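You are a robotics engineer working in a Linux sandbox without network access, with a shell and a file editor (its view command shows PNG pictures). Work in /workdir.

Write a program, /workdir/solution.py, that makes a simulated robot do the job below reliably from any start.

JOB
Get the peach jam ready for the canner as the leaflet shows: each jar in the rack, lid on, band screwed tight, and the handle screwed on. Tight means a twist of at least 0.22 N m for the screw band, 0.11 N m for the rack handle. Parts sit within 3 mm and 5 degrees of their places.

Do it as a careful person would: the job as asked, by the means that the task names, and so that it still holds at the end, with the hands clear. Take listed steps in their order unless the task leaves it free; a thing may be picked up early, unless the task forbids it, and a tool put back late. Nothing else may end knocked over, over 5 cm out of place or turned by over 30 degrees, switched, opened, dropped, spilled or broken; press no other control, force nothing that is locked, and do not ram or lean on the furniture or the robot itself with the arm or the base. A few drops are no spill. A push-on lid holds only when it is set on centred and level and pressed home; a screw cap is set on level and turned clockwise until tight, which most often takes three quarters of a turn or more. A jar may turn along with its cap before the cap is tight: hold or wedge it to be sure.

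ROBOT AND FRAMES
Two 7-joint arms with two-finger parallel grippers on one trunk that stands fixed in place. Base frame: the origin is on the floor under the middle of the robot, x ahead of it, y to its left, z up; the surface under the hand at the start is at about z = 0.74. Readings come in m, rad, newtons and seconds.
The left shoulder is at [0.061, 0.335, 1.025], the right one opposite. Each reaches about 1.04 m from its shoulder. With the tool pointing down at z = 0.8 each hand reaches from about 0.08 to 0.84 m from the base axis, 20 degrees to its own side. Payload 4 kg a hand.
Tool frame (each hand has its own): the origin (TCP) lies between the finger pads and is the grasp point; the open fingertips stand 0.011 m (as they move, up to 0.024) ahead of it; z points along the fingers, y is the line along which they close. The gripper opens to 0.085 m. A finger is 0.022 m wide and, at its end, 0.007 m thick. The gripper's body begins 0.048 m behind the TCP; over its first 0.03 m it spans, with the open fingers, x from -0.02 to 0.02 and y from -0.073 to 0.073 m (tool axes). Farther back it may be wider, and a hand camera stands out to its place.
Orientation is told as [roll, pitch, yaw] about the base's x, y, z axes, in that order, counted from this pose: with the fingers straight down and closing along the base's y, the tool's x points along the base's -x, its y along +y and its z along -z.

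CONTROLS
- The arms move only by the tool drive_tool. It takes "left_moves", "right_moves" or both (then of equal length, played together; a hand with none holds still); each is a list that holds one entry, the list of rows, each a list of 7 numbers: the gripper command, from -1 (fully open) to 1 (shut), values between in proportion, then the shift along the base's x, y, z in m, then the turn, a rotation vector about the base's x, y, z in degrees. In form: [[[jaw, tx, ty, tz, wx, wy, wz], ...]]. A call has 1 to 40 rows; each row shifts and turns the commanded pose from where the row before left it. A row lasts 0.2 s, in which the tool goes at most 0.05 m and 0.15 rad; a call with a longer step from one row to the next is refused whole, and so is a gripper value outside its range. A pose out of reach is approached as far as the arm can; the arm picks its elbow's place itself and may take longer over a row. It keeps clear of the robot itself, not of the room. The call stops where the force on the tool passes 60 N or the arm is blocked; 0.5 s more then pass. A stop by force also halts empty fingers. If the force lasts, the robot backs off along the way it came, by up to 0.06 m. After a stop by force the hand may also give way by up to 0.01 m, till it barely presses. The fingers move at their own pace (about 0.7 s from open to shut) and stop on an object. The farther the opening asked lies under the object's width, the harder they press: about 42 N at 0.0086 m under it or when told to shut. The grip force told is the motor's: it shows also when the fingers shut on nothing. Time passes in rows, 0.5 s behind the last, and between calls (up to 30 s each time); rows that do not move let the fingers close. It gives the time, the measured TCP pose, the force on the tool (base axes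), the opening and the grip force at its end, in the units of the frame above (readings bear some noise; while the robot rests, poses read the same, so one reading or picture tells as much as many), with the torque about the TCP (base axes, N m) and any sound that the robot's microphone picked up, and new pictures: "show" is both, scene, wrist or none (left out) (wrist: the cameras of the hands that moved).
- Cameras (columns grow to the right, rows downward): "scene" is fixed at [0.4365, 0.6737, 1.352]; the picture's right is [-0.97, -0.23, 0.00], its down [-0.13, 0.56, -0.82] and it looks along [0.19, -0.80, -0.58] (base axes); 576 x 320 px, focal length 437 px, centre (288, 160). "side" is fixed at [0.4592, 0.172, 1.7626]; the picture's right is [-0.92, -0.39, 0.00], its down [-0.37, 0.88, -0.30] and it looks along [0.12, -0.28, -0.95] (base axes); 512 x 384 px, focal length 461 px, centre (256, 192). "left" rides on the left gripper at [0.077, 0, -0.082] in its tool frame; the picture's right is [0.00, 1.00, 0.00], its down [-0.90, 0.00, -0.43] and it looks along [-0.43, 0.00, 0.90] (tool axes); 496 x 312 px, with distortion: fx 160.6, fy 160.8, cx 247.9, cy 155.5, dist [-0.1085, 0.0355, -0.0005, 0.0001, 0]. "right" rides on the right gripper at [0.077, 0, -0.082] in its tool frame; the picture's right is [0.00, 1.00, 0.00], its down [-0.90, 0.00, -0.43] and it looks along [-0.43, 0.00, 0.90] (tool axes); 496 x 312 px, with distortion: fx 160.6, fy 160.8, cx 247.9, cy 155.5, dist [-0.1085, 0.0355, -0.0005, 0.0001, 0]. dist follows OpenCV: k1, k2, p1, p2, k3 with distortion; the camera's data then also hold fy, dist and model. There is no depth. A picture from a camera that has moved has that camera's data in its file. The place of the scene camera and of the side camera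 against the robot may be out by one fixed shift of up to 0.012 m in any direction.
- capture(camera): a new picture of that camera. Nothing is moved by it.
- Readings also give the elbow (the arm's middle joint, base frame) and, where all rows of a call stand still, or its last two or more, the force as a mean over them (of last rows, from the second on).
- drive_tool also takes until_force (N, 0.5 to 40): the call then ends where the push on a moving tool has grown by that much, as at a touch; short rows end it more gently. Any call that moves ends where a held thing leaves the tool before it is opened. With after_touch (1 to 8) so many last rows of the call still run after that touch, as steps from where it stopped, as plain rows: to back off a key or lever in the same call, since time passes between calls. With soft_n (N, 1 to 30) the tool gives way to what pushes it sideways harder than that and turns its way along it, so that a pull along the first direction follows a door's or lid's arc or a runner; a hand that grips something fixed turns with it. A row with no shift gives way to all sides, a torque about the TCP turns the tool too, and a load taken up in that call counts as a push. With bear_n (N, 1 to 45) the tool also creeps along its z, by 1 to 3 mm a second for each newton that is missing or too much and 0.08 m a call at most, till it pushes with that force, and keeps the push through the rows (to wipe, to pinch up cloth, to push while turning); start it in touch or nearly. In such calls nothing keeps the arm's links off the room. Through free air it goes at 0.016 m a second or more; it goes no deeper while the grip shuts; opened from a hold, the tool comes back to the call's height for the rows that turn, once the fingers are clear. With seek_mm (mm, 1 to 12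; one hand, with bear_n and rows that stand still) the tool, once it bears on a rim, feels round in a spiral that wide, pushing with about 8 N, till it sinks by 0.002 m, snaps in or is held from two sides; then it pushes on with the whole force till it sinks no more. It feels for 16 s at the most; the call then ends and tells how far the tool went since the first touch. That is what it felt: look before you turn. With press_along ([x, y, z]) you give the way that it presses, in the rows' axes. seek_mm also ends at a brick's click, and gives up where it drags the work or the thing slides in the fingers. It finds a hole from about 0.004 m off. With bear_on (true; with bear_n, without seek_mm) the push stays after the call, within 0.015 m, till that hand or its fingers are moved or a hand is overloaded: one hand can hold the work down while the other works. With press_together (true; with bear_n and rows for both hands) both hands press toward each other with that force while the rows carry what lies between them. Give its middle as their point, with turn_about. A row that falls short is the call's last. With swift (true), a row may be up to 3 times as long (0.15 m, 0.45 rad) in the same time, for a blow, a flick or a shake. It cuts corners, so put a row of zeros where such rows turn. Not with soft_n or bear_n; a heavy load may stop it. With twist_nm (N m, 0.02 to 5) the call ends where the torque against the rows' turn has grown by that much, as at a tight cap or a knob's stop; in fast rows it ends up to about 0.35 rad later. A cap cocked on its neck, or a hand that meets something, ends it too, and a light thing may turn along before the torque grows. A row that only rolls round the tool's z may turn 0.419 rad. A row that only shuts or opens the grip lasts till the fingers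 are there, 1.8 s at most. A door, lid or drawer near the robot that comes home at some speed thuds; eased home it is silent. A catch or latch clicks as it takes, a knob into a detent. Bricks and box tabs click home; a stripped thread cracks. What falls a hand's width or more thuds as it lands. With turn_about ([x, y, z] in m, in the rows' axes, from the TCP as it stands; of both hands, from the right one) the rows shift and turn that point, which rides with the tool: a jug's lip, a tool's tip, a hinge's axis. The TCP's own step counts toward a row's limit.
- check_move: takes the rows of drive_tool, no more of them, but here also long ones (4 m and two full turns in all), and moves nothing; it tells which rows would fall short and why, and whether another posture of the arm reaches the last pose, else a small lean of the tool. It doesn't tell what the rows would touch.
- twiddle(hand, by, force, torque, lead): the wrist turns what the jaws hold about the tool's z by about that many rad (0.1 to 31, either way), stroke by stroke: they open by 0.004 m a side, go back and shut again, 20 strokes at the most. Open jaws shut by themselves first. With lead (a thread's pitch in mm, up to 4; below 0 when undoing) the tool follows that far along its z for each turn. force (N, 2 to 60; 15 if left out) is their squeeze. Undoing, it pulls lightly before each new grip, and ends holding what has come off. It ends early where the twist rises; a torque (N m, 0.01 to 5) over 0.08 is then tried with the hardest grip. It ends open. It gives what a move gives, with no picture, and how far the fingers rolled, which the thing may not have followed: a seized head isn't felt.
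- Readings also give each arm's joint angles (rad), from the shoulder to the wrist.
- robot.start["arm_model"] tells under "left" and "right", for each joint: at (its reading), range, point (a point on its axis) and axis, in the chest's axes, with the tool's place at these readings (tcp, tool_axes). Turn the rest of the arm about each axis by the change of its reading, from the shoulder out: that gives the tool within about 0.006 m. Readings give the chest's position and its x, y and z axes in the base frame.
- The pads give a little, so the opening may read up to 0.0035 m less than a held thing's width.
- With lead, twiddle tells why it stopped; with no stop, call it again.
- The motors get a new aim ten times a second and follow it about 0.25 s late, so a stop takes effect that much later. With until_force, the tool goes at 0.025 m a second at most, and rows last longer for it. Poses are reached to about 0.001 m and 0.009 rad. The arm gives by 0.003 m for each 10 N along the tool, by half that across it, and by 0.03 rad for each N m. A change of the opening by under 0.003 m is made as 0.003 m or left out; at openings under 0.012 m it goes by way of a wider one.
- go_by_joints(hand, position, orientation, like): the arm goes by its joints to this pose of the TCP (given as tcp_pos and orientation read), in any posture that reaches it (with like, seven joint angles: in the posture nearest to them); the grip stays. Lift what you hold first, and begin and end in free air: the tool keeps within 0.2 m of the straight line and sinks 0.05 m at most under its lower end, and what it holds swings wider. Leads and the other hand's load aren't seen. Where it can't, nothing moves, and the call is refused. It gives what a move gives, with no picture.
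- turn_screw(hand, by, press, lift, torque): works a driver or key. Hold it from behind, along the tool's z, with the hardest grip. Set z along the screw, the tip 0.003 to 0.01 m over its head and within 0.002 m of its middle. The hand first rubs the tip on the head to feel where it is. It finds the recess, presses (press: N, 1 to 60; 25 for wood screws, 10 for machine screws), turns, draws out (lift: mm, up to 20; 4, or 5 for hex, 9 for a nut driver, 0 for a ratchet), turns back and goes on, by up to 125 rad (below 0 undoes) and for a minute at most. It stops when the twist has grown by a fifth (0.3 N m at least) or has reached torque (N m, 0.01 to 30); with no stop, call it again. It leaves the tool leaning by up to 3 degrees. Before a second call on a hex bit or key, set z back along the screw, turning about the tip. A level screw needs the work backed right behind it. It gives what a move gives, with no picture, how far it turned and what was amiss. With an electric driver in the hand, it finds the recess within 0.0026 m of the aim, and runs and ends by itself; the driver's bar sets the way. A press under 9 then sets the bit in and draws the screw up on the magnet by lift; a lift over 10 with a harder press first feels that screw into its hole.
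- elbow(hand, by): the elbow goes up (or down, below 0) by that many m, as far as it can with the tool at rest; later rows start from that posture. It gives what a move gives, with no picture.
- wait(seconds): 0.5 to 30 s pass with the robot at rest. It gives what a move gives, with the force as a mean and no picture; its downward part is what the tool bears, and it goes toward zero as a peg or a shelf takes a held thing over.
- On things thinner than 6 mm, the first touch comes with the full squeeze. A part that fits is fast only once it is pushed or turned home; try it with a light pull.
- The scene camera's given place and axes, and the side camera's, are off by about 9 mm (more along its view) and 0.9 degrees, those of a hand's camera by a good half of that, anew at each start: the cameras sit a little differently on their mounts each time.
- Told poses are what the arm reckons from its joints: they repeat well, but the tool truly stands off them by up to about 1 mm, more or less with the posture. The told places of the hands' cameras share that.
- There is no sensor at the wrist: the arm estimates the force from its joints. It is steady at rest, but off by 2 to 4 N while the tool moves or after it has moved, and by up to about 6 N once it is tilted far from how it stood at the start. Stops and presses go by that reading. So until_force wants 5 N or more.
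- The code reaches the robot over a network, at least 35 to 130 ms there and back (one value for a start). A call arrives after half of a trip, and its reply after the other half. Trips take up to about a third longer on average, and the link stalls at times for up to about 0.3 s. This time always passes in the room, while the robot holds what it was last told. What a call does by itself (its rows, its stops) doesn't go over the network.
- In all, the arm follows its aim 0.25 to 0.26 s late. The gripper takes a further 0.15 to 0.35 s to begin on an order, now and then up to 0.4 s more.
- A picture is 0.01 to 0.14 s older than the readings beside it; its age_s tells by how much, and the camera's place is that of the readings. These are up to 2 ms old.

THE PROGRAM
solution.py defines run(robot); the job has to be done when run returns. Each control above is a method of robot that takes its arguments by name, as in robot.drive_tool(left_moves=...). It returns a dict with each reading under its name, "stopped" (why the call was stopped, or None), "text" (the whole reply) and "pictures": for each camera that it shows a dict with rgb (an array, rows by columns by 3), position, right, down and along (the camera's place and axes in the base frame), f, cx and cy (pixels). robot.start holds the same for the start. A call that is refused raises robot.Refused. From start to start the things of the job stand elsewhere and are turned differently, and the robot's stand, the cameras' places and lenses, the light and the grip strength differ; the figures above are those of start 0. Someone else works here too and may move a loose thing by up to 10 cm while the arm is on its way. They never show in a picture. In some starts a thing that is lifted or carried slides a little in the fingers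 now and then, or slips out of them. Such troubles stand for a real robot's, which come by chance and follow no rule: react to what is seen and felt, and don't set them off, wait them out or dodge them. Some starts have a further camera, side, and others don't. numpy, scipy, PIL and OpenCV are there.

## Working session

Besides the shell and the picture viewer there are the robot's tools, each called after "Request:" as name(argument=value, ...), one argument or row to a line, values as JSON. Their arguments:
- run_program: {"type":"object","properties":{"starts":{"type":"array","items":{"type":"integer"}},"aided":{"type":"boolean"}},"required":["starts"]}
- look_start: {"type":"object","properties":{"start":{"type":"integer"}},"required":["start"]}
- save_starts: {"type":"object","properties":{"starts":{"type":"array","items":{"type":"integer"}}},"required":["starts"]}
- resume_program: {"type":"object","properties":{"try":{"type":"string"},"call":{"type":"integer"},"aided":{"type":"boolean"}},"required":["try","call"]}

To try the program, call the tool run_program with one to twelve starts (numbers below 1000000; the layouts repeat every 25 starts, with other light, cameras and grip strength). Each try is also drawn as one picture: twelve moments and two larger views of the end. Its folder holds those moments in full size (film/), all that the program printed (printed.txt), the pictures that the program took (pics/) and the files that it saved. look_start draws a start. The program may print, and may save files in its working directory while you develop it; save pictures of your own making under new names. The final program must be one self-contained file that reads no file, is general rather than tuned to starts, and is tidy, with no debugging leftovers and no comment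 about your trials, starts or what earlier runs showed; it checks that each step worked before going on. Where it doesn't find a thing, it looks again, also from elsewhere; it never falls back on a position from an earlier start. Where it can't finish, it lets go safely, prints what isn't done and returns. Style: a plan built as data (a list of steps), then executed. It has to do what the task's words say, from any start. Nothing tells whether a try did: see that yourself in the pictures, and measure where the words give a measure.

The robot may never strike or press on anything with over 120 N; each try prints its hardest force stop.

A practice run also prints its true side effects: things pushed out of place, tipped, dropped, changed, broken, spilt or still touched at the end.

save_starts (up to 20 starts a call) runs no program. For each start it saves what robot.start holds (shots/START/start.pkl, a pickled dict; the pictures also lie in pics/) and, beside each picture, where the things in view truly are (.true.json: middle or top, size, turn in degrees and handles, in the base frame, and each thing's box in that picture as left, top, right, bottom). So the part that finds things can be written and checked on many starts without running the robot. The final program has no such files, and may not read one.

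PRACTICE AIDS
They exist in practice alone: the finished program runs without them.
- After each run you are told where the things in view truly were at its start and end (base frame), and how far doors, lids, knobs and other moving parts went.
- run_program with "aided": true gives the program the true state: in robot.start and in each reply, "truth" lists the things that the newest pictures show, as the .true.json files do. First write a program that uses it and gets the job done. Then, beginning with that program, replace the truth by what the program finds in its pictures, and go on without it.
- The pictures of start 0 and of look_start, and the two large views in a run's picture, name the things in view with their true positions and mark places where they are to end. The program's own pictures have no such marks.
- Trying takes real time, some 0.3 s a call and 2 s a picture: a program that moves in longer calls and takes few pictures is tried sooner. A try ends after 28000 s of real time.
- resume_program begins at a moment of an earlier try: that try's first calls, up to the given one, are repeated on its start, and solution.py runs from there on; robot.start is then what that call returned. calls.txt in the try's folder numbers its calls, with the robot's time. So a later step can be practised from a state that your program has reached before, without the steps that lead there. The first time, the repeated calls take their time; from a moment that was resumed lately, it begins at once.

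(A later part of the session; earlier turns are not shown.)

View /workdir/v/a.png

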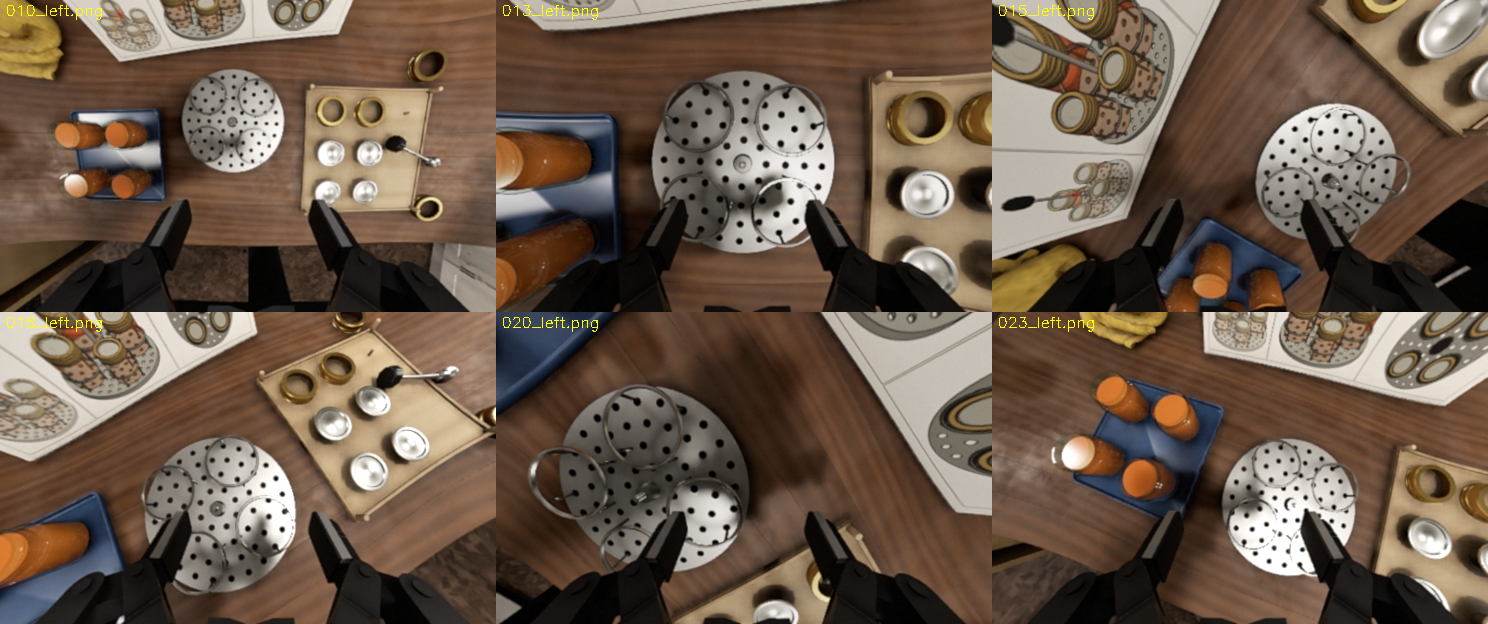

